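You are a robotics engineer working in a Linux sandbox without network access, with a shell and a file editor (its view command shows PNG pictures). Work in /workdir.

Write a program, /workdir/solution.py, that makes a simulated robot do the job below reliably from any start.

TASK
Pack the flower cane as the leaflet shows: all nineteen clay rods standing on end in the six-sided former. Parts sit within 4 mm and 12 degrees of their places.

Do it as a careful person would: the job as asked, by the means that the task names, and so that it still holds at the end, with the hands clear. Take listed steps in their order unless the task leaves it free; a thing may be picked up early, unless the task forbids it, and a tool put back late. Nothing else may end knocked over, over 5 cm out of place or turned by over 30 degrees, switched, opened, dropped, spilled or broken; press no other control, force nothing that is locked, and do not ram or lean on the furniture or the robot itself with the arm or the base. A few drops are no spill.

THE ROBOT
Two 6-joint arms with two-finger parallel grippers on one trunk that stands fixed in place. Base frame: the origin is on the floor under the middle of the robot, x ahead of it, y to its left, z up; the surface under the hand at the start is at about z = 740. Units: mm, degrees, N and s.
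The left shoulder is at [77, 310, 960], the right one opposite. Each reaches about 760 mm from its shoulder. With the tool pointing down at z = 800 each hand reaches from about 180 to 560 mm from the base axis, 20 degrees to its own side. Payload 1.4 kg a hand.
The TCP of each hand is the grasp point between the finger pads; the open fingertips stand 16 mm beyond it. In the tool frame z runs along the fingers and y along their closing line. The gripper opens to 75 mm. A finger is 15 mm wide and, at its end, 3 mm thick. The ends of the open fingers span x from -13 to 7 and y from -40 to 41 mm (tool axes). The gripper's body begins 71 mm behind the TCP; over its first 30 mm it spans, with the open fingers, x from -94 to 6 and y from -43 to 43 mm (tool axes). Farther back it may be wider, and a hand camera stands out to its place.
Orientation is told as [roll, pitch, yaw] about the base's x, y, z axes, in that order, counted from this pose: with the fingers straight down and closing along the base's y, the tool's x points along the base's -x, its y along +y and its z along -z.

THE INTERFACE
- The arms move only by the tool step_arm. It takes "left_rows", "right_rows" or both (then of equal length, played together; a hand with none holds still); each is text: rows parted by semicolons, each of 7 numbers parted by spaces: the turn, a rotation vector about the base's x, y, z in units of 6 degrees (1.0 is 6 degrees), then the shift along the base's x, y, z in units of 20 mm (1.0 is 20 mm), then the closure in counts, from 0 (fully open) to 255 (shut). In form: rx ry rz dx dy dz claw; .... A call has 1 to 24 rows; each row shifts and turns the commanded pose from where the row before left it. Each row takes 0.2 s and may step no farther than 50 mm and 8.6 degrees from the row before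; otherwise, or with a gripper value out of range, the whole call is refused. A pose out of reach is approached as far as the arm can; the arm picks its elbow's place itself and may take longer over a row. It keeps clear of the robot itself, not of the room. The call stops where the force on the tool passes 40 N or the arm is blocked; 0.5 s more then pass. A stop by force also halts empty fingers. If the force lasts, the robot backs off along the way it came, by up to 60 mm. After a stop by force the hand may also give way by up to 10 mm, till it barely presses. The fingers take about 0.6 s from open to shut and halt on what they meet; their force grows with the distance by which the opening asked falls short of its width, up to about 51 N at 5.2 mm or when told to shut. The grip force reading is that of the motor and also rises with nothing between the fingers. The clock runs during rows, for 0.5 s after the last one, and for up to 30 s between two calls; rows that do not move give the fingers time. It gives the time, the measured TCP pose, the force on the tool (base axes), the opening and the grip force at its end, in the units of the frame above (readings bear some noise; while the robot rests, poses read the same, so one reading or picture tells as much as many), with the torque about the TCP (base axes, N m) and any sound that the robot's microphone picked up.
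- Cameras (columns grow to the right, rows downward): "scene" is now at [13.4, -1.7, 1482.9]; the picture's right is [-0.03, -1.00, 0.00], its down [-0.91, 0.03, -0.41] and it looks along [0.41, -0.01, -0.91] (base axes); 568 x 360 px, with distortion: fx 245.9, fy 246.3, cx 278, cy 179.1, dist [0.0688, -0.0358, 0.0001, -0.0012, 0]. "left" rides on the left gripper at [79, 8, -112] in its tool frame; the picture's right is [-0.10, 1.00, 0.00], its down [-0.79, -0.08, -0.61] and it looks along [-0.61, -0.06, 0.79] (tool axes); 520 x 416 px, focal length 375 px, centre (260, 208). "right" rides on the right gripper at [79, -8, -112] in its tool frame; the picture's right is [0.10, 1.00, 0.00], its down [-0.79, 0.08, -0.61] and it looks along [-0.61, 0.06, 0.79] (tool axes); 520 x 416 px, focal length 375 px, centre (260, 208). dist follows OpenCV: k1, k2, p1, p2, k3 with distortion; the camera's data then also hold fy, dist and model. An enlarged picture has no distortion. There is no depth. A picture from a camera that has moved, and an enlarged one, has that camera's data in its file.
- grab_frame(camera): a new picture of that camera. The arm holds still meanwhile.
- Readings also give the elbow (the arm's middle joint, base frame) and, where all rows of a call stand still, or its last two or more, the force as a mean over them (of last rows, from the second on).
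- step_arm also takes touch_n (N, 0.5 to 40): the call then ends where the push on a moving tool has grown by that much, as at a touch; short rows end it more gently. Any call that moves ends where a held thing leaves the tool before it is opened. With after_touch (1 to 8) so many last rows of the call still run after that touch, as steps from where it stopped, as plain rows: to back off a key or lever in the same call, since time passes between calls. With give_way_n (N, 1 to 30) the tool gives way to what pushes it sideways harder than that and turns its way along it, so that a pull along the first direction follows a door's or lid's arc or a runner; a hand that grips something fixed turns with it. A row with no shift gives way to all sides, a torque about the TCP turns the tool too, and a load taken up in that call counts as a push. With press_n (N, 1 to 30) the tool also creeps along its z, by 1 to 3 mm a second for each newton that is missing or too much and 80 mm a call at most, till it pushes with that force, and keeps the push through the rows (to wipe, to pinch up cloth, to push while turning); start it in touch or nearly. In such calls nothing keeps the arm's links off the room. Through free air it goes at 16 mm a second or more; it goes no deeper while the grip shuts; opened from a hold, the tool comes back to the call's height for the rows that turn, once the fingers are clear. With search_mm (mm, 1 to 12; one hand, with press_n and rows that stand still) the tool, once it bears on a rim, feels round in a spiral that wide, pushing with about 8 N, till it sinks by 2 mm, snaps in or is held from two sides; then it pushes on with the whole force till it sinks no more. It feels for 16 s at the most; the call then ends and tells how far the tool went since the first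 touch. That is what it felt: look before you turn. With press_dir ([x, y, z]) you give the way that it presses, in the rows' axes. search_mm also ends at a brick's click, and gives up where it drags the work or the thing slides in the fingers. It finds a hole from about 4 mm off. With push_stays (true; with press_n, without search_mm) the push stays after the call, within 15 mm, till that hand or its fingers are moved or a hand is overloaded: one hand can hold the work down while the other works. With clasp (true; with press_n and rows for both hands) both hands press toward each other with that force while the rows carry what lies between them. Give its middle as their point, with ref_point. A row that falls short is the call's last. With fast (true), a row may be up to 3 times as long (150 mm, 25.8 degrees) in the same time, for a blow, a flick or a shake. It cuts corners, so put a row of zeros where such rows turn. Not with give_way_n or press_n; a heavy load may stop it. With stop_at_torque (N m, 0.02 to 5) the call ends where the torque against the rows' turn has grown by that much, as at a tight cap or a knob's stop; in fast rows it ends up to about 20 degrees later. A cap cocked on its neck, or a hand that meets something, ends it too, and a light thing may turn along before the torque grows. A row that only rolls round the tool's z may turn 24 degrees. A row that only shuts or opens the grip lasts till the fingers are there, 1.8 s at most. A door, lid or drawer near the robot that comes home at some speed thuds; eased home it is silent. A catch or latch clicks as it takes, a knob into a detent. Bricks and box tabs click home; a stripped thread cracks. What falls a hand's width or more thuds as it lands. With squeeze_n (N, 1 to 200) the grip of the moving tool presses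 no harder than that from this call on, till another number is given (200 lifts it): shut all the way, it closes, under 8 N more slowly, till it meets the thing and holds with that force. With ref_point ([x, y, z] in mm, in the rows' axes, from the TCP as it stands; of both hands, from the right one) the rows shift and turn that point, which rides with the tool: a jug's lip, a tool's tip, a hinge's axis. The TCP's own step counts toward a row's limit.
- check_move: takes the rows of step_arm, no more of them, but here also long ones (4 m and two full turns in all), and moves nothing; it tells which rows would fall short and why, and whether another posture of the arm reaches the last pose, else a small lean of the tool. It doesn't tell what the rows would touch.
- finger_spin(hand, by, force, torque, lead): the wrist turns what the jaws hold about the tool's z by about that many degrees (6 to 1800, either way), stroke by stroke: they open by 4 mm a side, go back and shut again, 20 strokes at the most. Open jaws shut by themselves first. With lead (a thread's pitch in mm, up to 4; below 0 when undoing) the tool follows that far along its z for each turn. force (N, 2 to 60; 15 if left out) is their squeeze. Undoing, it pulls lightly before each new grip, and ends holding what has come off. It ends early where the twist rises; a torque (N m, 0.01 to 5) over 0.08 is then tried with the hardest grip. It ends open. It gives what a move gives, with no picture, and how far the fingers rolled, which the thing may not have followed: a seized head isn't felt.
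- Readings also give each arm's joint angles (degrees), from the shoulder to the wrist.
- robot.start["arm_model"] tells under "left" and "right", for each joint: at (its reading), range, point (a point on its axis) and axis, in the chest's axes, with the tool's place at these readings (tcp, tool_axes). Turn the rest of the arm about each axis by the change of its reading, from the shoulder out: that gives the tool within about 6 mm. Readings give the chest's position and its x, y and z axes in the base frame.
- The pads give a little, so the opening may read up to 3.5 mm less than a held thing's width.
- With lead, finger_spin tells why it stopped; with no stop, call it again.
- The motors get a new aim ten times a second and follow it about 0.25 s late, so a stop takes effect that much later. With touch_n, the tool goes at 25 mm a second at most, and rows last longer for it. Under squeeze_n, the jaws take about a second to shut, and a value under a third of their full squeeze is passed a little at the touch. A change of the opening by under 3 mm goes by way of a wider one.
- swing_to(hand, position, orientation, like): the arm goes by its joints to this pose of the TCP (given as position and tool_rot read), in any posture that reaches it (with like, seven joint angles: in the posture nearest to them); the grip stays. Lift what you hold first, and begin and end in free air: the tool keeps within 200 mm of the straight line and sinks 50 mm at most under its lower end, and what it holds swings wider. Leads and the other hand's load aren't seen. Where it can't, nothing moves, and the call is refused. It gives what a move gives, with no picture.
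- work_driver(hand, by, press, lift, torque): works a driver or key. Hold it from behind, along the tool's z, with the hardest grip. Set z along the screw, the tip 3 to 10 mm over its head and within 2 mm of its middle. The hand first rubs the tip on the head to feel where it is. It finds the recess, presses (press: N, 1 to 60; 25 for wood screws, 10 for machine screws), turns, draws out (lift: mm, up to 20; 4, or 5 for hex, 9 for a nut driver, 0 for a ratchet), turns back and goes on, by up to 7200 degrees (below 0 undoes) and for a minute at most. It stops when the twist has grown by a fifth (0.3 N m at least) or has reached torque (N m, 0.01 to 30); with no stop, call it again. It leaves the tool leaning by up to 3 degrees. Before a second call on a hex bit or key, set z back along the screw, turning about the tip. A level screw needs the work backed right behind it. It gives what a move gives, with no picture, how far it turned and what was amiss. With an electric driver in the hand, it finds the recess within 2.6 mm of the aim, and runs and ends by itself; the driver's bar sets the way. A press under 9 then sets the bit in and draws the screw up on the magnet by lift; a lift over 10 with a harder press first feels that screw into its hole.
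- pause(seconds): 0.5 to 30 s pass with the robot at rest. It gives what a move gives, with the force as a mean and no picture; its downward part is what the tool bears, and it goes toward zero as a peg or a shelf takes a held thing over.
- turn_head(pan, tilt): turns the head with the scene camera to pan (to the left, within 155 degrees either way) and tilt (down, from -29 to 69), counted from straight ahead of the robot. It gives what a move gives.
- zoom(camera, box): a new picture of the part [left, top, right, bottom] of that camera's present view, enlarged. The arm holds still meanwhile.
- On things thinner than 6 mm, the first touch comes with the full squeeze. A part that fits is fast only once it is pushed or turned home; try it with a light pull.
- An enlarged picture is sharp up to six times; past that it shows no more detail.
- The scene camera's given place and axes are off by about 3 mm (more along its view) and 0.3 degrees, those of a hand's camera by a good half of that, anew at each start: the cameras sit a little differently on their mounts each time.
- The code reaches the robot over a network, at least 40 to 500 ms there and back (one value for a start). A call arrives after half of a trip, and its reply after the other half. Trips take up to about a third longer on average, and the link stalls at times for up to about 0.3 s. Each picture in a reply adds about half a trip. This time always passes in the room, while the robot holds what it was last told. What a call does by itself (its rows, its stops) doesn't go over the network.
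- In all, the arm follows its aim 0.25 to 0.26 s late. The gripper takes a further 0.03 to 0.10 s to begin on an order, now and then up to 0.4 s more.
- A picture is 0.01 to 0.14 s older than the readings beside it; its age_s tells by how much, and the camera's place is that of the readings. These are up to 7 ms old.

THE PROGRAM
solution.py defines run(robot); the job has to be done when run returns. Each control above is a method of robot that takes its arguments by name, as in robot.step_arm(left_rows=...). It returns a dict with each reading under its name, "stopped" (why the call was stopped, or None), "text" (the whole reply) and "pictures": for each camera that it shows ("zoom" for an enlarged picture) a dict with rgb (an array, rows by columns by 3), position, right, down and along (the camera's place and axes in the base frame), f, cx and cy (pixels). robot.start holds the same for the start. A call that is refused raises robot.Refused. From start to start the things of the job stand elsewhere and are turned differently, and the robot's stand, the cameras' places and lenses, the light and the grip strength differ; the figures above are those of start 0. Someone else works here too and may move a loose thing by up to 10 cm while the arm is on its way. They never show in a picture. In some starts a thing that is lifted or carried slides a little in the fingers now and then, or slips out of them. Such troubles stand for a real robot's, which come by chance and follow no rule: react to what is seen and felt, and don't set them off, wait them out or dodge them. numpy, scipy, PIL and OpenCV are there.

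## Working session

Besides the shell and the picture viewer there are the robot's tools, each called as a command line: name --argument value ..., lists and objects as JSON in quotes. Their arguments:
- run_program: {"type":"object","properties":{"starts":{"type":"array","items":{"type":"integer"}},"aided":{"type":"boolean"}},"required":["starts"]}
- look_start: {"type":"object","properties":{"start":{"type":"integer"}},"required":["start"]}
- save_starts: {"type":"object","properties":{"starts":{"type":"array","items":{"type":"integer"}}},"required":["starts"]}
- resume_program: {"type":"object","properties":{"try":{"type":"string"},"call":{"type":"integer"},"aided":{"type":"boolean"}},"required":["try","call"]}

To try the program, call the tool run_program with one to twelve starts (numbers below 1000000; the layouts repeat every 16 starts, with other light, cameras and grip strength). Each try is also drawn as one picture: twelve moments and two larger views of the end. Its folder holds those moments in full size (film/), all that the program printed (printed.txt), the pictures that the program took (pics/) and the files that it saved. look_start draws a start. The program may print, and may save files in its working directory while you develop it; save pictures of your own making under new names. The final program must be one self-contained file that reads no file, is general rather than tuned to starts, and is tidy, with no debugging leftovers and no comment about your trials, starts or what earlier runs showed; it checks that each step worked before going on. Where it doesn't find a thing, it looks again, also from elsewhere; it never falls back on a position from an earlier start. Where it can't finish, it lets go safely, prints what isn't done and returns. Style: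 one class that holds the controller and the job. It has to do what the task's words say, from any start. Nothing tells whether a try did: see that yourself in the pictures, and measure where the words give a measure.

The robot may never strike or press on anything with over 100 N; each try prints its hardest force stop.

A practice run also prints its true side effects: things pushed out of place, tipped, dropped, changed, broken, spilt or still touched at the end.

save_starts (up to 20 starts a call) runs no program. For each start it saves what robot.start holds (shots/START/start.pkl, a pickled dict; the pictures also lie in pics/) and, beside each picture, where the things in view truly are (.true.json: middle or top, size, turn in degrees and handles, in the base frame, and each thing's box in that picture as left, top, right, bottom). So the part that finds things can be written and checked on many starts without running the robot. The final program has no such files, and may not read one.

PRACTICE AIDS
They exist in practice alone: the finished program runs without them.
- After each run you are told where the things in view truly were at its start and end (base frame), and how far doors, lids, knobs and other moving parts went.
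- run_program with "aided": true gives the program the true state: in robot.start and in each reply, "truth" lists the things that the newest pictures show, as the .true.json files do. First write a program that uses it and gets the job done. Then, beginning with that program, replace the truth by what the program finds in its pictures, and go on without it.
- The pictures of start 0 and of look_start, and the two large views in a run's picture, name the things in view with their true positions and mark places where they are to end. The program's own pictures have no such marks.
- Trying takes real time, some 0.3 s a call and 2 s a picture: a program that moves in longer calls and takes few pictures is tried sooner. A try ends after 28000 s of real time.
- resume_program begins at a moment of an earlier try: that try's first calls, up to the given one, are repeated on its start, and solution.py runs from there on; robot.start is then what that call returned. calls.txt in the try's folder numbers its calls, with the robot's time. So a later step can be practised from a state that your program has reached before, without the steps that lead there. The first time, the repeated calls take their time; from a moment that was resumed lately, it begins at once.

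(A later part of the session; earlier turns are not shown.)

```bash
cd /workdir && cat src/b_vis.py
```

```text
# ---------------------------------------------------------------- pictures

def tints(colours):
    """Red over green and blue over green, in logarithms."""
    level = np.log(colours + 12.)
    return level[..., 0] - level[..., 1], level[..., 2] - level[..., 1]


def is_white(colours):
    red, blue = tints(colours)
    return (blue - red > -.27) & (colours[..., 1] > 85)


def is_wood(colours):
    red, blue = tints(colours)
    return (red > .07) & (red < .5) & (blue < -.17) & (blue > -.8) & (colours[..., 1] > 60)


def colour_gains(picture):
    """Channel gains that give the table's wood its usual tint."""
    colours = cv2.blur(picture["rgb"], (3, 3)).astype(float)
    wood = colours[is_wood(colours) & (colours[..., 1] > 100)]
    if len(wood) < 3000:
        return np.ones(3)
    red, blue = np.median(tints(wood), 1)
    return np.exp(np.clip([.16 - red, 0, -.33 - blue], -.07, .07) * [1, 1, .6])


def clay_maps(image):
    """How surely each pixel shows each kind of clay, from 0 to 1."""
    red, blue = tints(image)
    margins = [np.minimum(np.minimum(-red - .05, blue + .1), blue - red - .1) / .07,
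               np.minimum(np.minimum(-red - .12, -blue - .3), .65 * red - blue + .05) / .1,
               np.minimum(red - .05, blue + .3 * red - .1) / .09,
               np.minimum(red - .05, -.8 * red - blue - .5) / .15]
    return np.clip(.5 + np.stack(margins, -1) / 2, 0, 1).astype(np.float32)


def make_view(picture, gains):
    """A picture with its lens, its camera's pose, and the solids (camera frame) that block its sight."""
    u, _, vt = np.linalg.svd(np.array([picture["right"], picture["down"], picture["along"]]).T)
    image = cv2.GaussianBlur(np.float32(np.minimum(picture["rgb"] * gains, 255 * gains.min())), (0, 0), .6)
    return Record(pose=pose(u @ vt, picture["position"]), image=image, clay=clay_maps(image),
                  focal=np.array([picture["f"], picture.get("fy", picture["f"])]),
                  centre=np.array([picture["cx"], picture["cy"]]) - .5,
                  dist=np.array(picture.get("dist", np.zeros(5)), float),
                  size=np.array(image.shape[1::-1]), blockers=[], covered=np.zeros(image.shape[:2], np.uint8))


def pixels(view, points):
    """Where points of the camera's frame show."""
    p = points[..., :2] / np.maximum(points[..., 2:], 1e-3)
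    if view.dist.any():
        k1, k2, p1, p2, k3 = view.dist
        r, x, y = np.minimum((p * p).sum(-1, keepdims=True), 2.2), p[..., :1], p[..., 1:]
        p = p * (1 + r * (k1 + r * (k2 + r * k3))) + np.concatenate(
            [2 * p1 * x * y + p2 * (r + 2 * x * x), p1 * (r + 2 * y * y) + 2 * p2 * x * y], -1)
    return p * view.focal + view.centre


def shows(view, points):
    """Where points of the base frame show."""
    return pixels(view, carry(invert(view.pose), np.asarray(points, float)))


def ray(view, pixel):
    """The direction (camera frame) in which a pixel looks."""
    direction = np.r_[(pixel - view.centre) / view.focal, 1]
    for _ in range(6):
        direction[:2] += (pixel - pixels(view, direction)) / view.focal
    return unit(direction)


def on_level(view, pixel, z):
    direction = view.pose[:3, :3] @ ray(view, pixel)
    return view.pose[:3, 3] + direction * (z - view.pose[2, 3]) / min(direction[2], -.05)


def within(view, spots, margin=0):
    return ((spots >= margin) & (spots <= view.size - 1 - margin)).all(-1)


def sample(image, spots, border=cv2.BORDER_REPLICATE):
    spots = spots.astype(np.float32)
    return cv2.remap(image, spots[..., 0], spots[..., 1], cv2.INTER_LINEAR, borderMode=border)


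def paint(canvas, spots, value=1):
    hull = cv2.convexHull(np.int32(np.clip(spots, -2000, 2000) * 16))
    return cv2.fillConvexPoly(canvas, hull, value, shift=4)


def block(view, corners):
    """Notes a convex solid (camera frame) that hides what lies behind it."""
    view.blockers.append(faces(corners))
    paint(view.covered, pixels(view, corners))


def hidden(planes, eye, points, margin):
    a = planes[:, :3] @ eye + planes[:, 3] - margin
    b = points @ planes[:, :3].T + planes[:, 3] - margin
    t = a / np.where(a == b, 1e-9, a - b)
    enters = np.where((a > 0) & (b <= 0), t, 0).max(1)
    leaves = np.where((a <= 0) & (b > 0), t, 1).min(1)
    return ~((a > 0) & (b > 0)).any(1) & (enters < leaves)


def visible_marks(view, thing, T, others=()):
    """The marks of a thing at T (camera frame) that can be seen past the other solids (same frame)."""
    m, eye = thing.marks, invert(T)[:3, 3]
    sight = unit(eye - m[:, :3])
    a, b = (sight * m[:, 6:9]).sum(1), (sight * m[:, 9:12]).sum(1)
    sharp = a * view.focal[0] / T[2, 3] > .9
    facing = np.select([m[:, 15] == OUTLINE, m[:, 15] == CREASE], [a * b < 0, np.maximum(a, b) > 0], (a > .25) & sharp)
    points = carry(T, m[:, :3])
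    m = m[facing & (points[:, 2] > 20) & within(view, pixels(view, points), 4)]
    for k, planes in enumerate(thing.solids):
        m = m[(m[:, 17] == k) | ~hidden(planes, eye, m[:, :3], -.05)]
    for planes, margin in [(p, .8) for p in view.blockers] + [(p, -.2) for p in others]:
        m = m[~hidden(planes, np.zeros(3), carry(T, m[:, :3]), margin)]
    return m


def projected(view, marks, T):
    """The marks' pixels, and the directions across them toward their outer side."""
    points = carry(T, marks[:, :3])
    spots = pixels(view, points)
    along, side = (pixels(view, points + .1 * marks[:, k:k + 3] @ T[:3, :3].T) - spots for k in (3, 12))
    across = unit(np.c_[along[:, 1], -along[:, 0]])
    return spots, across * np.where((across * side).sum(1) < 0, -1, 1)[:, None]


def profiles(image, spots, across, radius):
    line = spots[:, None] + np.arange(-radius, radius + 1)[:, None] * across[:, None]
    along = np.c_[-across[:, 1], across[:, 0]][:, None]
    return sum(sample(image, line + k * along) for k in (-1.2, 0, 1.2)) / 3


def find_edges(view, marks, spots, across, radius):
    """How far across each mark the nearest fitting edge lies, and how much it can be trusted."""
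    colour = profiles(view.image, spots, across, radius + 2)
    slope = (colour[:, 2:] - colour[:, :-2]) / 2
    is_print = marks[:, 15] == PRINT
    strength = np.where(is_print[:, None], slope.sum(2) / math.sqrt(3), np.linalg.norm(slope, axis=2))
    middle = strength[:, 1:-1]
    score = middle * ((middle >= strength[:, 2:]) & (middle > strength[:, :-2]))
    rows = np.flatnonzero((marks[:, 16] != NO_CLAY) & ~is_print)
    if len(rows):
        clay = profiles(view.clay, spots[rows], across[rows], radius + 3)[np.arange(len(rows)), :, np.int_(marks[rows, 16])]
        score[rows] *= clay[:, :-6] * (1 - clay[:, 6:])
    steps = np.arange(-radius, radius + 1)
    k = np.argmax(np.minimum(score, 25 + .3 * score) * np.exp(-.6 * (steps / radius) ** 2), 1)
    i = np.arange(len(k))
    a, b, c = strength[i, k], strength[i, k + 1], strength[i, k + 2]
    offset = steps[k] + np.clip(.5 * (a - c) / np.minimum(a - 2 * b + c, -1e-6), -1, 1)
    return offset, np.clip((score[i, k] - 2) / 10, 0, 1)


def firmness(mm, degrees):
    """The information matrix of a pose that is known to within these bounds."""
    return np.diag(1 / np.r_[np.ones(3) * mm, np.ones(3) * degrees] ** 2)


def both(R):
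    return np.kron(np.eye(2), R)


def track(view, thing, T, prior, radii, others=(), anchor=None):
    """Fits a thing's pose to the picture's edges. The pose, and the prior information that ties it to the
    anchor, are in the base frame. Gives the pose, the picture's information on it, and the share and the
    count of the visible marks that were met."""
    back, axes = invert(view.pose), both(view.pose[:3, :3])
    T, anchor = back @ T, back @ (T if anchor is None else anchor)
    prior, others = axes.T @ prior @ axes, [planes @ view.pose for planes in others]
    for stage, radius in enumerate(radii):
        if stage in (0, len(radii) - 2):
            marks = visible_marks(view, thing, T, others)
        if len(marks) < 12:
            return Record(pose=view.pose @ T, information=np.zeros((6, 6)), support=0., count=0, visible=0)
        spots, across = projected(view, marks, T)
        offset, trust = find_edges(view, marks, spots, across, radius)
        if radius > 1.2 * view.focal[0] / T[2, 3]:
            trust = trust * np.where((marks[:, 15] == PRINT) & (marks[:, 16] != NO_CLAY), .2, 1)
        found, lens = spots + offset[:, None] * across, across * view.focal
        for step in range(5):
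            points = carry(T, marks[:, :3])
            gradient = np.c_[lens, -(lens * points[:, :2]).sum(1) / points[:, 2]] / points[:, 2:]
            J = np.c_[gradient, np.radians(np.cross(points - T[:3, 3], gradient))]
            miss = ((found - pixels(view, points)) * across).sum(1)
            scale = max(.45 * radius * .72 ** step, .4)
            weight = trust / (1 + (miss / scale) ** 2) ** 2 / (3 * scale ** 2)
            information = J.T @ (J * weight[:, None])
            T = nudged(T, np.linalg.solve(information + prior, J.T @ (weight * miss) + prior @ difference(anchor, T)))
    met = (np.abs(miss) < max(.8, .2 * view.focal[0] / T[2, 3])) & (trust > 0)
    return Record(pose=view.pose @ T, information=axes @ information @ axes.T,
                  support=met.mean(), count=met.sum(), visible=len(met))


def slid_to(view, T, pixel):
    """A pose (camera frame) swung about the camera so that its origin shows at the pixel."""
    axis = np.cross(unit(T[:3, 3]), ray(view, pixel))
    return pose(turned(np.degrees(axis))) @ T


def spot_former(view):
    """Finds the bright hexagon on its dark plate in a view of the whole table."""
    xs, ys = np.arange(200, 760, 2.), np.arange(-450, 450, 2.)
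    grid = np.stack(np.meshgrid(xs, ys, [FLOOR_Z + 12], indexing="ij"), -1)[:, :, 0]
    level = np.log(sample(view.image, shows(view, grid)).mean(2) + 10)
    patch = np.stack(np.meshgrid(*[np.arange(-88, 89, 2.)] * 2, indexing="ij"), -1)
    found = []
    for yaw in range(-45, 45, 5):
        local = patch @ spin(2, yaw)[:2, :2]
        radius = (local @ normals(regular(1, 6)).T).max(2)
        wall, plate = (radius > 46) & (radius < 52), (radius > 58) & (np.abs(local).max(2) < 66)
        score = cv2.filter2D(level, -1, np.float32(wall / wall.sum() - plate / plate.sum()))
        i, j = np.unravel_index(score.argmax(), score.shape)
        found.append((score[i, j], pose(spin(2, yaw), (xs[i], ys[j], FLOOR_Z))))
    return max(found, key=lambda f: f[0])


def match_edges(view, thing, guesses, reach, others=()):
    """Slides each guess (base frame) by up to so many pixels to where its marks lie on the picture's edges.
    Gives the poses, best first."""
    level = np.log(view.image.mean(2) + 15)
    slopes = [cv2.GaussianBlur(cv2.Sobel(level, cv2.CV_32F, *d), (0, 0), 1.5) for d in ((1, 0), (0, 1))]
    moves = np.stack(np.meshgrid(*[np.arange(-reach, reach + 1, 2.)] * 2), -1).reshape(-1, 1, 2)
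    others, found = [planes @ view.pose for planes in others], []
    for T in invert(view.pose) @ np.array(guesses):
        marks = visible_marks(view, thing, T, others)
        marks = marks[::1 + len(marks) // 300]
        if len(marks) >= 12:
            spots, across = projected(view, marks, T)
            slope = sum(sample(g, spots + moves, cv2.BORDER_CONSTANT) * n for g, n in zip(slopes, across.T))
            score = np.clip(np.where(marks[:, 15] == PRINT, slope, np.abs(slope)), -1.2, 1.2).sum(1) / (len(marks) + 15)
            found.append((score.max(), view.pose @ slid_to(view, T, pixels(view, T[:3, 3]) + moves[score.argmax(), 0])))
    return [T for _, T in sorted(found, key=lambda f: -f[0])]


def lock_on(view, thing, T, reach):
    """A first pose for tracking a level thing that may show up to so many pixels from where it is expected."""
    sight = T[:3, 3] - view.pose[:3, 3]
    guesses = [pose(spin(2, angle * reach / 8) @ T[:3, :3], T[:3, 3] + sight * depth * reach / 1000)
               for angle in np.linspace(-1, 1, 7) for depth in (-1, 0, 1)]
    return (match_edges(view, thing, guesses, reach) + [T])[0]


def grounded(view, kind, T, ground):
    """A rod's pose, moved along the line of sight until it touches the ground."""
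    return pose(T[:3, :3], on_level(view, shows(view, T[:3, 3]), T[2, 3] + ground - heights(kind, T)[0]))


def clay_patch(view, kind):
    """+1 where the kind's clay shows, -1 where something else does, and 0 where the hand is in the way."""
    return (2 * view.clay[..., KINDS.index(kind)] - 1) * (1 - view.covered)


def match_outlines(view, evidence, kind, guesses, reach):
    """Slides each guess (base frame) by up to reach mm to where its silhouette takes in the most clay.
    Gives (area in mm2, share of the silhouette, pose), best first."""
    back = invert(view.pose)
    middle = (back @ guesses[0])[:3, 3]
    grain = .7 * view.focal[0] / middle[2]
    half, slack = 52, math.ceil(reach / .7)
    origin = pixels(view, middle)
    steps = np.arange(-half - slack, half + slack + 1) * grain
    patch = sample(cv2.blur(evidence, (math.ceil(grain) | 1,) * 2), origin + np.stack(np.meshgrid(steps, steps), -1),
                   cv2.BORDER_CONSTANT)
    patch = cv2.morphologyEx(patch, cv2.MORPH_CLOSE, np.ones((3, 3)))
    moves = np.stack(np.meshgrid(*[np.arange(-slack, slack + 1)] * 2), -1)
    toll = np.where(np.linalg.norm(moves, axis=2) > slack, 1e4, 0)
    found = []
    for guess in guesses:
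        T = back @ guess
        spots = (pixels(view, carry(T, RODS[kind].corners)) - origin) / grain + half
        inside = cv2.resize(paint(np.zeros((6 * half + 3,) * 2, np.float32), 3 * spots + 1), (2 * half + 1,) * 2,
                            interpolation=cv2.INTER_AREA)
        rim = cv2.dilate(inside, np.ones((5, 5))) - inside
        score = cv2.matchTemplate(patch, inside - .5 * rim, cv2.TM_CCORR) - .5 * rim.sum() - toll
        k = np.unravel_index(score.argmax(), score.shape)
        direction = ray(view, pixels(view, T[:3, 3]) + moves[k] * grain)
        T = pose(T[:3, :3], direction * T[2, 3] / direction[2])
        found.append((.49 * score[k], score[k] / inside.sum(), view.pose @ T))
    return sorted(found, key=lambda f: -f[0])


def pale_end(view, T):
    """How much paler a petal's end face is on its inner half than on its outer half."""
    z = HALF * np.sign((view.pose[:3, 3] - T[:3, 3]) @ T[:3, 2])
    half = np.stack(np.meshgrid(np.linspace(3, 7.5, 6), np.linspace(-4.5, 4.5, 9), [z]), -1)[:, :, 0]
    spots = [shows(view, carry(T, half * [sign, 1, 1])) for sign in (-1, 1)]
    inner, outer = (np.log(sample(view.image, s)[..., 1].mean() + 12) for s in spots)
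    return inner - outer


def rest_poses(kind, x, y, ground, lying=True):
    yaws = [0] if kind == "centre" else range(0, 360, 10)
    poses = [resting(kind, None, yaw, x, y, ground) for yaw in yaws]
    if lying:
        sides = [side for side in RODS[kind].rests if side >= 0]
        poses += [resting(kind, side, yaw, x, y, ground) for side in sides
                  for yaw in range(0, 180 if side in (0, 180) else 360, 12)]
    return poses


def fit_resting(view, kind, guesses, reach, others):
    """The fits of a rod that rests level, from among the guesses, best first."""
    ranked = match_outlines(view, clay_patch(view, kind), kind, guesses, reach)
    tried, fits = [], []
    for area, share, T in ranked:
        if len(tried) == 6 or area < .85 * ranked[0][0] or share < .2:
            break
        if all(np.linalg.norm(turn_of(T[:3, :3] @ other[:3, :3].T)) >= 22 for other in tried):
            tried.append(T)
            prior = firmness(6, [1, 1, 1 if kind == "centre" and stands(T) else 10])
            fit = track(view, RODS[kind], T, prior, (7, 5, 3, 2, 2), others)
            fit.pose = pose(spin(2, heading(fit.pose @ invert(T))) @ T[:3, :3], fit.pose[:3, 3])
            fit.score = fit.support + area / ranked[0][0] + (.6 * pale_end(view, fit.pose) if kind == "petal" and stands(T) else 0)
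            fits.append(fit)
    return sorted(fits, key=lambda fit: -fit.score)


def fit_askew(view, evidence, kind, places, reach, others):
    """The best fit of a rod near one of the places, turned in any way."""
    turns = [spin(2, yaw) @ spin(1, tilt) @ spin(2, twist - yaw) for tilt in range(0, 91, 18)
             for yaw in np.linspace(0, 180 if tilt == 90 else 360, min(1 + tilt // 3, 10 if tilt == 90 else 18), endpoint=False)
             for twist in (range(0, 360, 24) if kind != "centre" else [0])]
    ranked = [found for place in places for found in match_outlines(view, evidence, kind, pose(turns, place), reach)[:40]]
    fits = [track(view, RODS[kind], T, firmness(12, 12), (14, 10, 7, 5, 3, 2, 2), others) for _, _, T in ranked]
    return max(fits, key=lambda fit: fit.support * fit.count / (fit.count + 20))


def fit_packed(view, kind, T, place, others):
    """The fit of a rod in the former that stood at T, and may since have shifted, turned or tipped inward."""
    fits = [track(view, RODS[kind], T, firmness(1.5, [1, 1, 4]), (8, 5, 3, 2), others)]
    if fits[0].support < .65 and fits[0].visible >= 40:
        leans = [(0, 0)] + list(itertools.product((8, 16, 24, 32), (-50, -25, 0, 25, 50)))
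        guesses = [place @ pose(spin(2, way) @ spin(1, -lean) @ spin(2, yaw - way)) for lean, way in leans
                   for yaw in (range(-21, 22, 7) if kind != "centre" else [0])]
        guesses = [guess @ shift(-.25 * tilt_of(guess)) for guess in guesses]
        reach = round(6 * view.focal[0] / np.linalg.norm(view.pose[:3, 3] - T[:3, 3]))
        starts = match_edges(view, RODS[kind], guesses, reach, others)
        starts = starts[:6] + [start for start in starts[6:] if tilt_of(start) < 4][:2]
        fits += [track(view, RODS[kind], start, firmness(1.5, [1, 1, 4] if tilt_of(start) < 4 else 5), (5, 3, 2, 2), others)
                 for start in starts]
    return max(fits, key=lambda fit: fit.support * fit.count / (fit.count + 10) - .004 * min(tilt_of(fit.pose), 12))


def convincing(fit):
    return fit.support > .45 and fit.count > 20


def ground_under(view, x, y):
    ring = at_height(regular(20, 24) + [x, y], TILE_Z)
    colours = sample(view.image, shows(view, ring)[None])
    return TILE_Z if is_white(colours).sum() > is_wood(colours).sum() else TABLE_Z


def blobs_of(evidence, least):
    """The middles of the patches of clay with at least so many pixels, largest first."""
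    mask = cv2.morphologyEx(np.uint8(evidence > 0), cv2.MORPH_CLOSE, np.ones((3, 3)))
    _, _, stats, middles = cv2.connectedComponentsWithStats(cv2.morphologyEx(mask, cv2.MORPH_OPEN, np.ones((5, 5))))
    return [middles[k] for k in 1 + np.argsort(-stats[1:, 4]) if stats[k, 4] >= least]


def spot_rods(view, kind, ignore):
    """The rods of one kind in an enlarged view of the table, as (fit, pose)."""
    evidence = np.where(ignore, -1, clay_patch(view, kind)).astype(np.float32)
    found = []
    for _ in range(14):
        blobs = cv2.morphologyEx(np.uint8(evidence > 0), cv2.MORPH_CLOSE, np.ones((3, 3)))
        count, labels, stats, middles = cv2.connectedComponentsWithStats(blobs)
        if count < 2 or stats[1:, 4].max() < 60:
            break
        k = 1 + stats[1:, 4].argmax()
        x, y, _ = on_level(view, middles[k], TILE_Z + HALF)
        scale = view.focal[0] / carry(invert(view.pose), np.array([x, y, TILE_Z]))[2]
        corners = np.array([stats[k, :2], stats[k, :2] + stats[k, 2:4]])
        if not (150 < x < 800 and abs(y) < 750 and 200 < stats[k, 4] / scale ** 2 < 4500 and within(view, corners, 2).all()):
            evidence[labels == k] = -1
            continue
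        ground = ground_under(view, x, y)
        x, y, _ = on_level(view, middles[k], ground + HALF - 3)
        guesses = rest_poses(kind, x, y, ground)
        ranked = match_outlines(view, evidence, kind, guesses, 6 + max(0, stats[k, 2:4].max() / scale - 45) / 2)
        bonus = [(.04 * stands(T) + (.25 * pale_end(view, T) if kind == "petal" and stands(T) else 0)) for _, _, T in ranked]
        best = int(np.argmax([area / ranked[0][0] + extra for (area, _, _), extra in zip(ranked, bonus)]))
        _, fit, T = ranked[best]
        T = grounded(view, kind, T, ground)
        found.append((fit, T))
        taken = paint(np.zeros_like(blobs), shows(view, carry(T, RODS[kind].corners)))
        evidence[cv2.dilate(taken, np.ones((3, 3))) > 0] = -1
        if fit < .3:
            evidence[labels == k] = -1
    return found


def spot_leaflets(view):
    """The corners (base frame) of the white cards that lean back at the table's far side."""
    white = cv2.morphologyEx(np.uint8(is_white(view.image)), cv2.MORPH_OPEN, np.ones((2, 2)))
    cards = []
    for contour in cv2.findContours(white, cv2.RETR_EXTERNAL, cv2.CHAIN_APPROX_NONE)[0]:
        if cv2.contourArea(contour) < 2000:
            continue
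        quad = cv2.approxPolyN(contour, 4)[0].astype(float)
        quad = quad[np.argsort(quad[:, 1])]
        feet = np.array([on_level(view, p, TABLE_Z + 1) for p in sorted(quad[2:], key=lambda p: p[0])])
        if not 480 < feet[:, 0].min() < 1000 or on_level(view, quad[:2].mean(0), TABLE_Z)[0] < feet[:, 0].mean() + 300:
            continue
        rise = 304 * (UP * math.cos(math.radians(26)) + np.cross(UP, unit(feet[1] - feet[0])) * math.sin(math.radians(26)))
        cards.append(np.vstack([feet, feet + rise]))
    return cards


def clutter_points(view, cards):
    """Points on the leaflets and on the extruder's green barrel."""
    u, v = (a.reshape(-1, 1) for a in np.meshgrid(np.linspace(-.02, 1.02, 24), np.linspace(0, 1, 20)))
    points = [card[0] + u * (card[1] - card[0]) + v * (card[2] - card[0]) for card in cards]
    red, blue = tints(view.image)
    count, labels, stats, _ = cv2.connectedComponentsWithStats(np.uint8((red < -.3) & (blue < 0) & (blue > .75 * red)))
    for k in 1 + np.flatnonzero(stats[1:, 4] > 60):
        spots = np.argwhere(labels == k)[:, ::-1]
        feet = np.array([on_level(view, spot, TABLE_Z + 12) for spot in spots[::3]])
        foot = feet[np.linalg.norm(feet - view.pose[:3, 3], axis=1).argmin()]
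        middle = foot[:2] + 12 * unit(foot[:2] - view.pose[:2, 3])
        points += [at_height(regular(20, 10) + middle, foot[2] + z) for z in range(10, 141, 13)]
    return np.vstack(points + [np.zeros((0, 3))])


def level_spots(view, former):
    """Places on the bare table between the arms where a rod can be stood."""
    spots = []
    for x, y in itertools.product(range(210, 480, 40), range(-280, 281, 40)):
        disc = np.vstack([at_height(regular(r, 16) + [x, y], TABLE_Z) for r in (6, 18, 30, 40)])
        clear = np.abs(carry(invert(former), np.array([x, y, FLOOR_Z]))).max() > PLATE + 45
        if clear and is_wood(sample(view.image, shows(view, disc)[None])).all():
            spots.append(np.array([x, y, TABLE_Z]))
    return spots
```

```bash
cd /workdir && cat src/c_kin.py
```

```text
# ---------------------------------------------------------------- arms

FINGERS_DOWN = np.diag([-1., 1., -1.])
WRIST_TO_TCP, TCP_TO_TIPS = np.array([44, 0, 166.3]), np.array([1, 0, 14.5])
UPPER_ARM, FOREARM, WRIST_LINK = np.array([0, 0, 264.]), np.array([245, 0, 60.]), np.array([0, 0, -74.])
JOINT_LIMITS = np.array([[-140, -88, -88, -178, -88, -118], [140, 118, 85, -2, 88, 118]])

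# Outlying points of the hand, each with the x or the z that it needs to stay off the robot's own stand.
OUTLIERS = np.array([(0, 0, 0, 205, 850), (79, 0, -126, 190, 840), (-95, 40, -86, 178, 880), (-95, -40, -86, 178, 880),
                     (0, 55, -86, 178, 880), (0, -55, -86, 178, 880)], float)

# How far each link stays behind its command when it goes up or down, the least step that it makes without
# sticking, and the lag over which its gear winds up.
USUAL_LAG = np.array([[.54, 1.27, .76, .62, .74, .6], [-.56, -1.68, -1., -.67, -.8, -.61]])
LEAST_STEP = np.array([.3, .8, .9, 1., .7, .7])
GEAR_PLAY = np.array([.2, 1.3, .5, .5, .42, .42])
IN_PLANE = np.array([0, 1, 1, 1, 0, 0])

# What the readings don't tell: joint zeros, sag, wind-up of the gears, the place of the arm's base and
# of its hand, and a remainder that holds only near the present posture.
ZERO, SAG, WINDUP, BASE, MOUNT, NEARBY = slice(0, 6), slice(6, 10), slice(10, 16), slice(16, 19), slice(19, 25), slice(25, 31)
USUAL_ERRORS = np.r_[np.zeros(10), .178, .08, .02, .01, .088, .062, np.zeros(15)]
ERROR_SPREAD = np.r_[1.2, 1.2, 1.5, 2, 2, 2.5, 1, 1, 3, 3, .03, .03, .03, .03, .03, .03, 9, 9, 3,
                     3, 3, 3, 1.5, 1.5, 1.5, 1.5, 1.5, 1.5, .3, .3, .3]


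def forward(arm, joints):
    """The TCP's pose at these joint angles, and the levers of the hand's weight about joints 2 to 5."""
    q = np.moveaxis(joints, -1, 0)
    R1 = spin(2, q[0])
    R2, R3, R4 = (R1 @ spin(1, a) for a in np.cumsum(q[1:4], 0))
    R = R4 @ spin(0, q[4]) @ spin(2, q[5]) @ FINGERS_DOWN
    p2 = arm.shoulder + 20 * R1[..., 0]
    p3 = p2 + R2 @ UPPER_ARM
    p4 = p3 + R3 @ FOREARM
    wrist = p4 + R4 @ WRIST_LINK
    mass = wrist + R @ [10., 0, 60]
    axles = ((R1[..., 1], p2), (R1[..., 1], p3), (R1[..., 1], p4), (R4[..., 0], wrist))
    levers = np.stack([np.cross(mass - point, axis)[..., 2] for axis, point in axles], -1)
    return pose(R, wrist + R @ WRIST_TO_TCP), levers / 400


def inverse(arm, T):
    """The joint angles for a pose of the TCP, and the elbow's bend, which is 0 out of reach."""
    w = T[..., :3, 3] - T[..., :3, :3] @ WRIST_TO_TCP - arm.shoulder
    swing = np.degrees(np.arctan2(w[..., 1], w[..., 0]))
    M = spin(2, -swing) @ T[..., :3, :3] @ FINGERS_DOWN
    pitch = np.arctan2(M[..., 0, 2], M[..., 2, 2])
    r = np.hypot(w[..., 0], w[..., 1]) - 20 - WRIST_LINK[2] * np.sin(pitch)
    z = w[..., 2] - WRIST_LINK[2] * np.cos(pitch)
    a, b = UPPER_ARM[2], np.linalg.norm(FOREARM)
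    bend = np.arccos(np.clip((r * r + z * z - a * a - b * b) / (2 * a * b), -1, 1))
    lean = np.arctan2(r, z) - np.arctan2(b * np.sin(bend), a + b * np.cos(bend))
    elbow = bend - math.atan2(FOREARM[0], FOREARM[2])
    rest = [lean, elbow, pitch - lean - elbow, -np.arcsin(np.clip(M[..., 1, 2], -1, 1)), np.arctan2(M[..., 1, 0], M[..., 1, 1])]
    return np.stack([swing, *np.degrees(rest)], -1), np.degrees(bend)


def sagging(arm, joints, errors):
    bent = np.zeros(np.broadcast_shapes(joints.shape, errors[..., ZERO].shape))
    bent[..., 1:5] = errors[..., SAG] * forward(arm, joints)[1]
    return errors[..., ZERO] + bent


def mounting(errors):
    return nudged(shift(*TCP_TO_TIPS), errors[..., MOUNT])


def displacement(errors):
    step = errors[..., NEARBY].copy()
    step[..., :3] += errors[..., BASE]
    return step


def link_angles(arm, errors=None):
    """Where the links stand: the motors are ahead of them by the gears' wind-up."""
    errors = arm.errors if errors is None else errors
    return arm.reading - errors[..., WINDUP] * arm.wound


def loading(arm, links):
    """How the joints' friction compares with the usual: the second joint's grows with the arm's reach."""
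    return np.r_[1, .1 + .93 * forward(arm, links)[1][0], np.ones(4)]


def hand_pose(arm, links=None, errors=None):
    """The true pose of the hand, as far as it is known."""
    errors = arm.errors if errors is None else errors
    links = link_angles(arm, errors) if links is None else links
    return nudged(forward(arm, links + sagging(arm, links, errors))[0] @ mounting(errors), displacement(errors))


def tool_pose(arm, H):
    back = displacement(arm.errors)
    return pose(turned(-back[3:]) @ H[..., :3, :3], H[..., :3, 3] - back[:3]) @ invert(mounting(arm.errors))


def links_for(arm, H):
    true = inverse(arm, tool_pose(arm, H))[0]
    return true - sagging(arm, true - sagging(arm, true, arm.errors), arm.errors)


def strain(arm, H):
    """How awkward these hand poses are for the arm: infinite where it can't work at them."""
    joints, bend = inverse(arm, tool_pose(arm, H))
    joints = joints - arm.errors[ZERO]
    spare = np.minimum(joints - JOINT_LIMITS[0], JOINT_LIMITS[1] - joints).min(-1)
    room = (carry(H, OUTLIERS[:, :3])[..., ::2] - OUTLIERS[:, 3:]).max(-1).min(-1)
    cost = ((np.maximum(56 - bend, 0) / 12) ** 2 + (np.maximum(14 - spare, 0) / 6) ** 2 + (joints[..., 4] / 60) ** 2
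            + (np.maximum(38 - room, 0) / 10) ** 2)
    return np.where((bend > 25) & (spare > 4) & (room > 20), cost, np.inf)


def sensitivity(arm, T):
    """How a thing that the hand's camera sees at T would move with each of the arm's errors."""
    relative = invert(hand_pose(arm)) @ T
    return difference(hand_pose(arm, errors=arm.errors + 1e-2 * np.eye(len(arm.errors))) @ relative, T).T / 1e-2


def doubt(arm, T):
    """The covariance of a pose that is measured with the hand's camera."""
    J = sensitivity(arm, T)
    return J @ arm.spread @ J.T


def hand_solids(arm, gap):
    """The hand's convex pieces, with how much more room than the fingertips each needs."""
    pieces = finger_corners(gap) + BODY + [carry(arm.camera, CAMERA)]
    return list(zip(pieces, (0, 0, 2, 2, 4, 4, 5, 5, 5)))


def clearance(solids, poses, points, ground):
    """The room between the hand, at each of these poses, and the points and the ground."""
    room = np.full(len(poses), 30.)
    local = carry(invert(poses), points)
    for corners, extra in solids:
        floor = ground if extra < 4 else TILE_Z + 3
        room = np.minimum(room, carry(poses, corners)[..., 2].min(1) - floor - extra + 1.5)
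        i, j = np.nonzero(((local > corners.min(0) - 30) & (local < corners.max(0) + 30)).all(2))
        planes = faces(corners)
        np.minimum.at(room, i, (local[i, j] @ planes[:, :3].T + planes[:, 3]).max(1) - extra)
    return room


def level_pose(yaw, tilt, position):
    """A hand whose fingers close level, across the yaw, and lean toward it by the tilt."""
    return pose(spin(2, yaw) @ spin(1, -np.asarray(tilt, float)) @ FINGERS_DOWN, position)


def lean_cost(H):
    """A hand that leans far sees less, above all when it leans away from its camera."""
    tilt = np.degrees(np.arcsin(np.clip(-H[..., 2, 0], -1, 1)))
    return (np.maximum(tilt - 10, 0) / 25) ** 2 + (np.maximum(-tilt, 0) / 22) ** 2


def grips_on(rod):
    """Every way to take a rod as it rests: the hand's poses in the rod's frame, with widths and costs."""
    body, T = RODS[rod.kind], rod.pose
    corners, axis = carry(T, body.corners), T[:3, 2]
    top = corners[:, 2].max()
    if stands(T):
        corners = corners[corners[:, 2] > T[2, 3]]
        depth = 11. if rod.kind == "filler" else 8.
        ways = [(T[:3, :3] @ spin(2, angle)[:, 0], carry(T, np.array([x, y, 0])) + 13 * np.sign(axis[2]) * axis, depth, cost)
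                for angle, x, y, cost in body.grips]
    else:
        depth = top - (corners[:, 2] - axis[2] * body.corners[:, 2]).min() - (1. if rod.kind in ("filler", "leaf") else 2.5)
        ways = [(np.cross(UP, axis), T[:3, 3] + along * axis, depth - along * axis[2], 0) for along in (-9, -4, 4, 9)]
        if abs(axis[2]) < .25:
            ways.append((axis, T[:3, 3], min(depth, 12), 1))
    tilts = np.arange(-45, 56, 5)
    pad = np.insert(np.vstack([dotted(PAD * s + (1 - s) * PAD.mean(0), 1) for s in (1, .8, .6)]), 1, 0, axis=1)
    pads = carry(level_pose(0, tilts, (0, 0, 0)), pad)
    lowest = pads[..., 2].min(1)
    poses, widths, costs = [], [], []
    for (closing, middle, depth, cost), sign in itertools.product(ways, (1, -1)):
        used = pads[..., 2] < lowest[:, None] + min(depth, 10)
        ahead = (pads[..., 0] * used).sum(1) / used.sum(1)
        across = sign * unit(closing * [1, 1, 0])
        span, front = corners @ across, np.cross(across, UP)
        middle = (middle + across * ((span.max() + span.min()) / 2 - middle @ across)) * [1, 1, 0]
        tips = middle - np.outer(ahead, front) + np.outer(top - depth - lowest, UP)
        poses.append(invert(T) @ level_pose(math.degrees(math.atan2(front[1], front[0])), tilts, tips))
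        widths += [np.ptp(span)] * len(tilts)
        costs += [cost] * len(tilts)
    return Record(poses=np.vstack(poses), widths=np.array(widths), costs=np.array(costs, float))


def grip_depths(grips):
    """How far the fingers reach down past the top of an upright rod."""
    return HALF - carry(grips.poses, FINGER[0])[..., 2].min(-1)
```

```bash
cd /workdir && grep -E "INJECT|TROUBLE|stray|askew|MEND|plan|survey|set down|placed|pinched" runs/022_start160/printed.txt | cut -c1-190 | head -90
```

```text
13 13 survey [515.7  -97.67] 0.05 19 52 []
35 80 plan filler 30 right [ 509.48 -293.22  763.  ] cost 6.7 width 44.6 play 15 True tilt 25
37 86 plan filler 30 right [ 507.1  -295.21  762.75] cost 7.0 width 44.6 play 15 True tilt 25
49 118 INJECT drop filler [543.86 -82.01 808.2 ]
53 127 TROUBLE injected slip
64 138 survey [515.7  -97.67] 0.05 18 51 []
68 156   stray filler 0.99 121 0 [543.6  -82.21 765.36]
68 156 MEND filler 30 [-5.6  -0.58  0.36  0.21 -0.01] left cost 3.0 gap 32.5 [ 0.55 -4.25 13.89] tilt 45
81 198   pinched 14.8 [ 0.18 -0.14 -0.95  0.12 -0.16 -0.02]
85 204   placed filler 30 0.99 102 [-4.64 -0.01  0.    0.    0.    0.38] dz -0.0
85 204 MEND filler 30 [-4.64 -0.01  0.    0.    0.38] left cost 2.0 gap 30.6 [ 0.55 -4.25 13.89] tilt 45
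96 232   pinched 15.2 [-1.09  0.41 -0.22 -0.17  0.39 -0.59]
100 238   placed filler 30 0.97 96 [-4.5  -0.01 -0.    0.    0.    0.71] dz 0.1
100 238 MEND filler 30 [-4.5  -0.01 -0.    0.    0.71] left cost 1.1 gap 0.0 [ 1.1  -4.11 18.89] tilt 45
110 257   placed filler 30 0.99 93 [-4.05 -2.88  0.    0.    0.    0.68] dz 0.3
110 257 MEND filler 30 [-4.05 -2.88  0.    0.    0.68] left cost 2.1 gap 29.5 [ 0.55 -4.25 13.89] tilt 45
118 274   pinched 13.9 [ 0.63 -0.07 -0.13 -0.31 -0.06  0.2 ]
122 280   placed filler 30 0.97 66 [ 0.28 -2.98  0.    0.    0.   -0.61] dz 0.7
122 280 plan filler -30 right [ 516.4  -348.76  763.  ] cost 1.0 width 14.4 play 15 True tilt 20
126 296 plan filler -30 right [ 514.96 -351.1   762.6 ] cost 0.5 width 14.4 play 15 True tilt 20
135 318 INJECT drop filler [ 548.79 -215.53  828.85]
139 324 TROUBLE injected slip
149 332 survey [515.7  -97.67] 0.05 17 51 [('filler', array([ 563.16, -223.05,  755.63]))]
161 377 plan filler -30 right [ 503.03 -237.93  763.  ] cost 1.0 width 14.4 play 15 True tilt 20
166 394 plan filler -30 right [ 500.38 -237.24  762.73] cost 1.0 width 14.4 play 15 True tilt 20
175 415 INJECT drop filler [ 540.15 -140.86  810.93]
179 422 TROUBLE injected slip
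190 432 survey [515.7  -97.67] 0.05 16 51 [('filler', array([ 562.78, -222.7 ,  755.63]))]
196 452   stray filler 0.93 114 0 [ 509.55 -106.72  765.35]
206 483   stray filler 0.46 37 5 [ 585.06 -228.32  762.5 ]
206 483 plan filler -30 right [ 509.55 -106.72  765.35] cost 36.3 width 14.4 play 15 False tilt 15
211 504 plan filler -30 right [ 509.29 -106.1   765.19] cost 35.8 width 14.4 play 15 False tilt 15
218 520 set down [ 370. -120.  757.] 5.3 stands True lean 0.0
225 538 plan filler -30 right [ 370. -120.  757.] cost 0.5 width 14.4 play 15 True tilt 20
227 541 plan filler -30 right [ 369.95 -120.45  758.1 ] cost 0.5 width 14.4 play 15 True tilt 20
236 562 INJECT drop filler [ 549.18 -116.03  811.07]
240 569 TROUBLE injected slip
251 580 survey [515.7  -97.67] 0.05 16 51 [('filler', array([ 562.21, -222.88,  755.63]))]
257 601   stray filler 0.96 76 90 [505.59 -98.72 755.05]
265 626   stray filler 0.48 39 82 [ 552.64 -166.38  792.34]
265 626 plan filler -30 right [505.59 -98.72 755.05] cost 46.6 width 34.0 play 15 False tilt 15
270 650 plan filler -30 right [505.06 -98.71 755.04] cost 46.3 width 34.0 play 15 False tilt 15
277 668 set down [ 370.   -120.    747.21] 45.2 stands False lean 0.0
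284 686 plan filler -30 right [ 370.   -120.    747.21] cost 40.2 width 44.6 play 15 False tilt -35
287 696 plan filler -30 right [ 368.02 -120.    748.46] cost 40.2 width 44.6 play 15 False tilt -35
295 719 set down [370.33 -79.81 757.32] 38.0 stands True lean 8.0
297 727 INJECT drop filler [ 366.5  -101.48  791.67]
301 736 TROUBLE injected slip
312 746 survey [515.7  -97.67] 0.05 17 48 [('filler', array([410.97, -86.62, 755.63])), ('filler', array([ 562.72, -222.76,  755.63]))]
320 772   stray filler 0.91 106 90 [410.12 -85.03 746.09]
325 792 plan filler -30 right [ 587.46 -282.31  763.  ] cost 3.9 width 14.4 play 15 True tilt 20
330 810 plan filler -30 right [ 587.75 -282.98  761.72] cost 3.7 width 14.4 play 15 True tilt 20
340 836 INJECT drop filler [ 545.29 -117.56  806.72]
344 843 TROUBLE injected slip
355 854 survey [515.7  -97.67] 0.05 16 48 [('filler', array([410.34, -86.22, 755.63])), ('filler', array([ 562.05, -222.55,  755.63]))]
361 876   stray filler 0.83 99 70 [ 543.76 -116.24  765.87]
362 876   stray filler 0.88 103 90 [410.35 -85.25 746.32]
365 890 TROUBLE no filler rod can be taken
375 903 survey [515.7  -97.67] 0.05 16 48 [('filler', array([411.27, -87.09, 755.63])), ('filler', array([ 562.91, -222.77,  755.63]))]
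381 925   stray filler 0.92 70 70 [ 543.41 -115.63  766.15]
384 936   stray filler 0.99 114 90 [410.54 -85.14 746.15]
390 958   stray filler 0.69 36 90 [ 509.34 -192.08  785.69]
390 958 TROUBLE no filler rod can be taken
401 979 survey [515.7  -97.67] 0.05 16 48 [('filler', array([411.36, -87.06, 755.63])), ('filler', array([ 563.05, -222.75,  755.63]))]
407 1001   stray filler 0.79 89 70 [ 543.94 -115.93  765.48]
408 1001   stray filler 0.98 113 90 [410.64 -84.92 746.41]
416 1033   stray filler 0.69 35 90 [ 510.62 -192.89  785.14]
416 1033 TROUBLE no filler rod can be taken
427 1055 survey [515.7  -97.67] 0.05 16 48 [('filler', array([410.03, -86.41, 755.63])), ('filler', array([ 562.16, -222.73,  755.63]))]
433 1077   stray filler 0.96 76 70 [ 544.66 -116.31  764.62]
436 1085   stray filler 1.0 33 62 [423.88 -91.92 748.21]
436 1085 TROUBLE no filler rod can be taken
446 1101 survey [515.7  -97.67] 0.05 16 48 [('filler', array([411.2 , -86.7 , 755.63])), ('filler', array([ 562.49, -222.62,  755.63]))]
452 1124   stray filler 0.71 54 78 [ 542.41 -116.55  765.48]
455 1133   stray filler 0.94 110 90 [410.22 -85.11 746.29]
456 1133   stray filler 0.55 40 72 [ 553.43 -114.81  751.86]
456 1133 plan filler -30 right [ 542.41 -116.55  765.48] cost 46.5 width 41.0 play 15 False tilt 35
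458 1149   askew 0.66 33 72 [ 544.87 -115.04  764.13]
458 1149 TROUBLE no filler rod can be taken
469 1172 survey [515.7  -97.67] 0.05 16 48 [('filler', array([410.34, -86.21, 755.63])), ('filler', array([ 562.18, -222.55,  755.63]))]
475 1194   stray filler 0.82 98 70 [ 543.68 -116.21  765.95]
476 1194   stray filler 0.9 105 90 [410.24 -85.4  746.26]
479 1210 TROUBLE no filler rod can be taken
489 1223 survey [515.7  -97.67] 0.05 16 48 [('filler', array([411.31, -87.24, 755.63])), ('filler', array([ 563.12, -222.82,  755.63]))]
495 1246   stray filler 0.93 71 70 [ 543.44 -115.56  766.17]
498 1255   stray filler 0.97 112 90 [410.55 -85.3  746.31]
504 1277   stray filler 0.7 33 90 [ 509.95 -192.46  785.38]
504 1277 TROUBLE no filler rod can be taken
515 1296 survey [515.7  -97.67] 0.05 16 48 [('filler', array([411.07, -87.04, 755.63])), ('filler', array([ 562.92, -222.77,  755.63]))]
521 1315   stray filler 0.79 89 70 [ 543.83 -116.07  765.61]
```

```bash
cd /workdir && grep -E "INJECT|TROUBLE|stray|askew|MEND|plan|set down|placed|pinched" runs/022_start169/printed.txt | cut -c1-130 | awk '{ $2=""; print }' | head -110
```

```text
34  plan filler 30 right [ 475.97 -351.99 763. ] cost 0.1 width 14.4 play 15 True tilt -0
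36  plan filler 30 right [ 475.45 -353.27 762.39] cost 0.3 width 14.4 play 15 True tilt -0
45  INJECT drop filler [ 488.68 -301.98 826.32]
49  TROUBLE injected slip
59  plan filler 30 right [ 469.61 -295.66 763. ] cost 0.6 width 14.4 play 15 True tilt 0
61  plan filler 30 right [ 468.76 -295.77 762.39] cost 0.4 width 14.4 play 15 True tilt -0
71  INJECT drop filler [ 492.29 -202.04 808.9 ]
75  TROUBLE injected slip
86  plan filler 30 right [ 482.25 -408.24 763. ] cost 0.6 width 14.4 play 15 True tilt 5
88  plan filler 30 right [ 482.5 -409.34 762.89] cost 0.2 width 14.4 play 15 True tilt 5
99  INJECT drop filler [ 507.93 -206.82 809.46]
103  TROUBLE injected slip
118  stray filler 0.92 37 32 [ 565.56 -245.13 755.52]
118  plan filler 30 right [ 560.89 -399.48 763. ] cost 1.1 width 14.4 play 15 True tilt 20
120  plan filler 30 right [ 561.76 -399.6 763.18] cost 1.3 width 14.4 play 15 True tilt 20
147  placed filler 30 0.94 111 [0.46 0.1 0. 0. 0. 0.38] dz 0.1
147  plan filler -30 right [ 565.56 -245.13 755.52] cost 5.5 width 44.6 play 15 False tilt 20
149  askew 0.86 91 34 [ 564.22 -245.36 757.49]
149  plan filler -30 right [ 564.53 -245.28 757. ] cost 6.3 width 44.6 play 15 False tilt 20
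156  set down [ 370. -280. 757.] 5.1 stands True lean 0.0
164  plan filler -30 right [ 370. -280. 757.] cost 0.0 width 14.4 play 15 True tilt 10
167  plan filler -30 right [ 371.43 -279.5 756.25] cost 0.1 width 14.4 play 15 True tilt 10
176  INJECT drop filler [ 414.87 -253.31 806.81]
180  TROUBLE injected slip
193  plan filler -30 right [ 377.92 -266.26 753.21] cost 8.5 width 44.6 play 15 False tilt 45
195  plan filler -30 right [ 379.16 -267.76 748.76] cost 9.3 width 44.6 play 15 False tilt 45
202  set down [ 290.31 -280.18 757.16] 6.3 stands True lean 4.0
203  INJECT drop filler [ 380.19 -267.72 812.59]
207  TROUBLE injected slip
220  plan filler -30 right [ 450.04 -240.26 753.21] cost 8.7 width 44.6 play 15 False tilt 45
222  plan filler -30 right [ 452.41 -242.32 748.7 ] cost 9.4 width 44.6 play 15 False tilt 45
229  set down [ 330.27 -200.16 757.15] 6.5 stands True lean 4.0
230  INJECT drop filler [ 436.3 -243.09 828.18]
234  TROUBLE injected slip
248  plan filler -30 right [ 365.19 -278.98 757. ] cost 0.9 width 14.4 play 15 True tilt 10
251  askew 0.99 71 90 [ 372.64 -275.37 749.36]
251  plan filler -30 right [ 555.73 -365.04 753.21] cost 10.4 width 44.6 play 15 False tilt 40
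253  plan filler -30 right [ 555.82 -365.19 753.67] cost 10.4 width 44.6 play 15 False tilt 40
258  TROUBLE the fingers didn't close on the filler rod
272  plan filler -30 right [ 365.92 -279.25 757. ] cost 0.7 width 14.4 play 15 True tilt 20
274  askew 1.0 76 90 [ 371.28 -274.42 749.99]
274  plan filler -30 right [ 568.78 -304.4 753.21] cost 10.2 width 44.6 play 15 False tilt 40
276  askew 0.85 83 90 [ 566.09 -306.14 754.08]
276  plan filler -30 right [ 567.1 -305.61 753.95] cost 10.3 width 44.6 play 15 False tilt 40
283  set down [ 290.59 -240.33 757.42] 8.4 stands True lean 8.0
291  plan filler -30 right [ 290. -240. 757.] cost 0.0 width 14.4 play 15 True tilt 10
294  plan filler -30 right [ 297.91 -238.75 757.76] cost 0.1 width 14.4 play 15 True tilt 10
303  INJECT drop filler [ 377.95 -212.23 815.55]
307  TROUBLE injected slip
320  plan filler -30 right [ 370.09 -270.4 757. ] cost 0.0 width 14.4 play 15 True tilt 10
323  askew 0.96 91 90 [ 368.69 -277.62 750.12]
323  plan filler -30 right [ 369.08 -275.68 751.8 ] cost 17.4 width 34.1 play 15 False tilt 0
326  plan filler -30 right [ 368.54 -276.05 751.55] cost 14.9 width 34.1 play 15 False tilt -0
335  set down [ 330. -200. 749.63] 13.9 stands False lean 0.0
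336  INJECT drop filler [ 357.39 -249.9 795.77]
340  TROUBLE injected slip
353  plan filler -30 right [ 540.78 -268.29 753.21] cost 9.4 width 44.6 play 15 False tilt 45
356  plan filler -30 right [ 540.3 -269.31 753.07] cost 9.6 width 44.6 play 15 False tilt 45
363  set down [289.97 -39.99 757.16] 7.3 stands True lean 4.0
365  INJECT drop filler [291.14 -43.34 823.68]
369  TROUBLE injected slip
383  plan filler -30 right [337.91 -70.99 763. ] cost 4.7 width 14.4 play 15 False tilt -0
385  plan filler -30 right [339.32 -72.67 760.07] cost 4.9 width 14.4 play 15 False tilt -0
393  set down [290. -40. 757.] 4.7 stands True lean 0.0
395  INJECT drop filler [290.09 -37.98 802.77]
399  TROUBLE injected slip
413  plan filler -30 right [291.62 -36.81 757. ] cost 0.0 width 14.4 play 15 True tilt 10
415  plan filler -30 right [290.72 -37.52 759.31] cost 0.1 width 14.4 play 15 True tilt 10
439  placed filler -30 0.88 106 [-0.31 0.26 0. 0. 0. 0.53] dz 0.3
439  plan filler 90 right [ 561.86 -364.77 753.21] cost 10.8 width 44.6 play 15 False tilt -40
441  plan filler 90 right [ 561.93 -364.28 753.64] cost 10.7 width 44.6 play 15 False tilt -40
449  TROUBLE the fingers didn't close on the filler rod
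463  plan filler 90 right [ 559.33 -364.22 753.21] cost 13.5 width 44.6 play 15 False tilt 40
465  plan filler 90 right [ 565.72 -365.41 753.28] cost 14.1 width 44.6 play 15 False tilt 45
467  plan filler 90 right [ 566.25 -365.34 752.97] cost 13.8 width 44.6 play 15 False tilt 45
473  TROUBLE the fingers didn't close on the filler rod
487  plan filler 90 right [ 405.72 -246.15 753.21] cost 15.2 width 34.0 play 15 False tilt -0
489  plan filler 90 right [ 405.81 -248.2 749.09] cost 15.7 width 34.0 play 15 False tilt -0
498  set down [ 330. -160. 747.21] 14.1 stands False lean 0.0
499  INJECT drop filler [ 379.02 -212.46 792.24]
503  TROUBLE injected slip
516  plan filler 90 right [ 302.6 -261.96 753.21] cost 15.2 width 34.0 play 15 False tilt -5
518  plan filler 90 right [ 301.82 -263.7 749.74] cost 15.7 width 34.0 play 15 False tilt -5
525  set down [ 330. -160. 747.21] 14.4 stands False lean 0.0
532  plan filler 90 left [ 330. -160. 747.21] cost 8.9 width 44.6 play 15 False tilt 45
536  plan filler 90 left [ 331.15 -160.67 747.75] cost 8.5 width 44.6 play 15 False tilt 45
543  TROUBLE the left arm stopped: stopped in row 3 (left hand): the held thing left the tool; the commanded pose is now the m
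559  plan filler 90 right [ 348.5 -263.58 753.21] cost 8.4 width 44.6 play 15 False tilt 45
562  plan filler 90 right [ 347.5 -265.51 750.8 ] cost 8.4 width 44.6 play 15 False tilt 45
573  set down [ 289.94 -280. 757.16] 6.5 stands True lean 4.0
574  INJECT drop filler [ 335.46 -266.72 784.71]
578  TROUBLE injected slip
591  plan filler 90 right [ 377.82 -207.24 753.21] cost 8.5 width 44.6 play 15 False tilt 45
594  askew 0.93 113 81 [ 372.02 -208.03 755.96]
594  plan filler 90 right [ 373.73 -207.71 755.25] cost 10.2 width 44.3 play 15 False tilt -30
597  plan filler 90 right [ 373.05 -207.96 754.76] cost 7.9 width 44.3 play 15 False tilt -30
605  TROUBLE the fingers didn't close on the filler rod
620  plan filler 90 right [ 375.67 -207.73 753.21] cost 8.5 width 44.6 play 15 False tilt 45
622  askew 0.94 115 81 [ 370.92 -208.79 755.18]
622  plan filler 90 right [ 372.2 -208.47 754.7 ] cost 13.1 width 44.4 play 15 False tilt -30
625  plan filler 90 right [ 370.92 -208.1 754.67] cost 10.7 width 44.4 play 15 False tilt -30
633  TROUBLE the fingers didn't close on the filler rod
646  plan filler 90 right [ 374.15 -210.62 753.21] cost 8.5 width 44.6 play 15 False tilt 45
648  askew 0.9 110 81 [ 370.11 -210.85 755.03]
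648  plan filler 90 right [ 371.22 -210.74 754.58] cost 15.9 width 44.4 play 15 False tilt -30
651  plan filler 90 right [ 369.37 -211.01 755.05] cost 13.1 width 44.4 play 15 False tilt -30
659  TROUBLE the fingers didn't close on the filler rod
672  plan filler 90 right [ 372.72 -212.65 753.21] cost 8.9 width 44.6 play 15 False tilt 45
674  askew 0.95 116 80 [ 369.76 -213.62 755.44]
674  plan filler 90 right [ 370.58 -213.34 754.89] cost 19.1 width 44.4 play 15 False tilt -30
```

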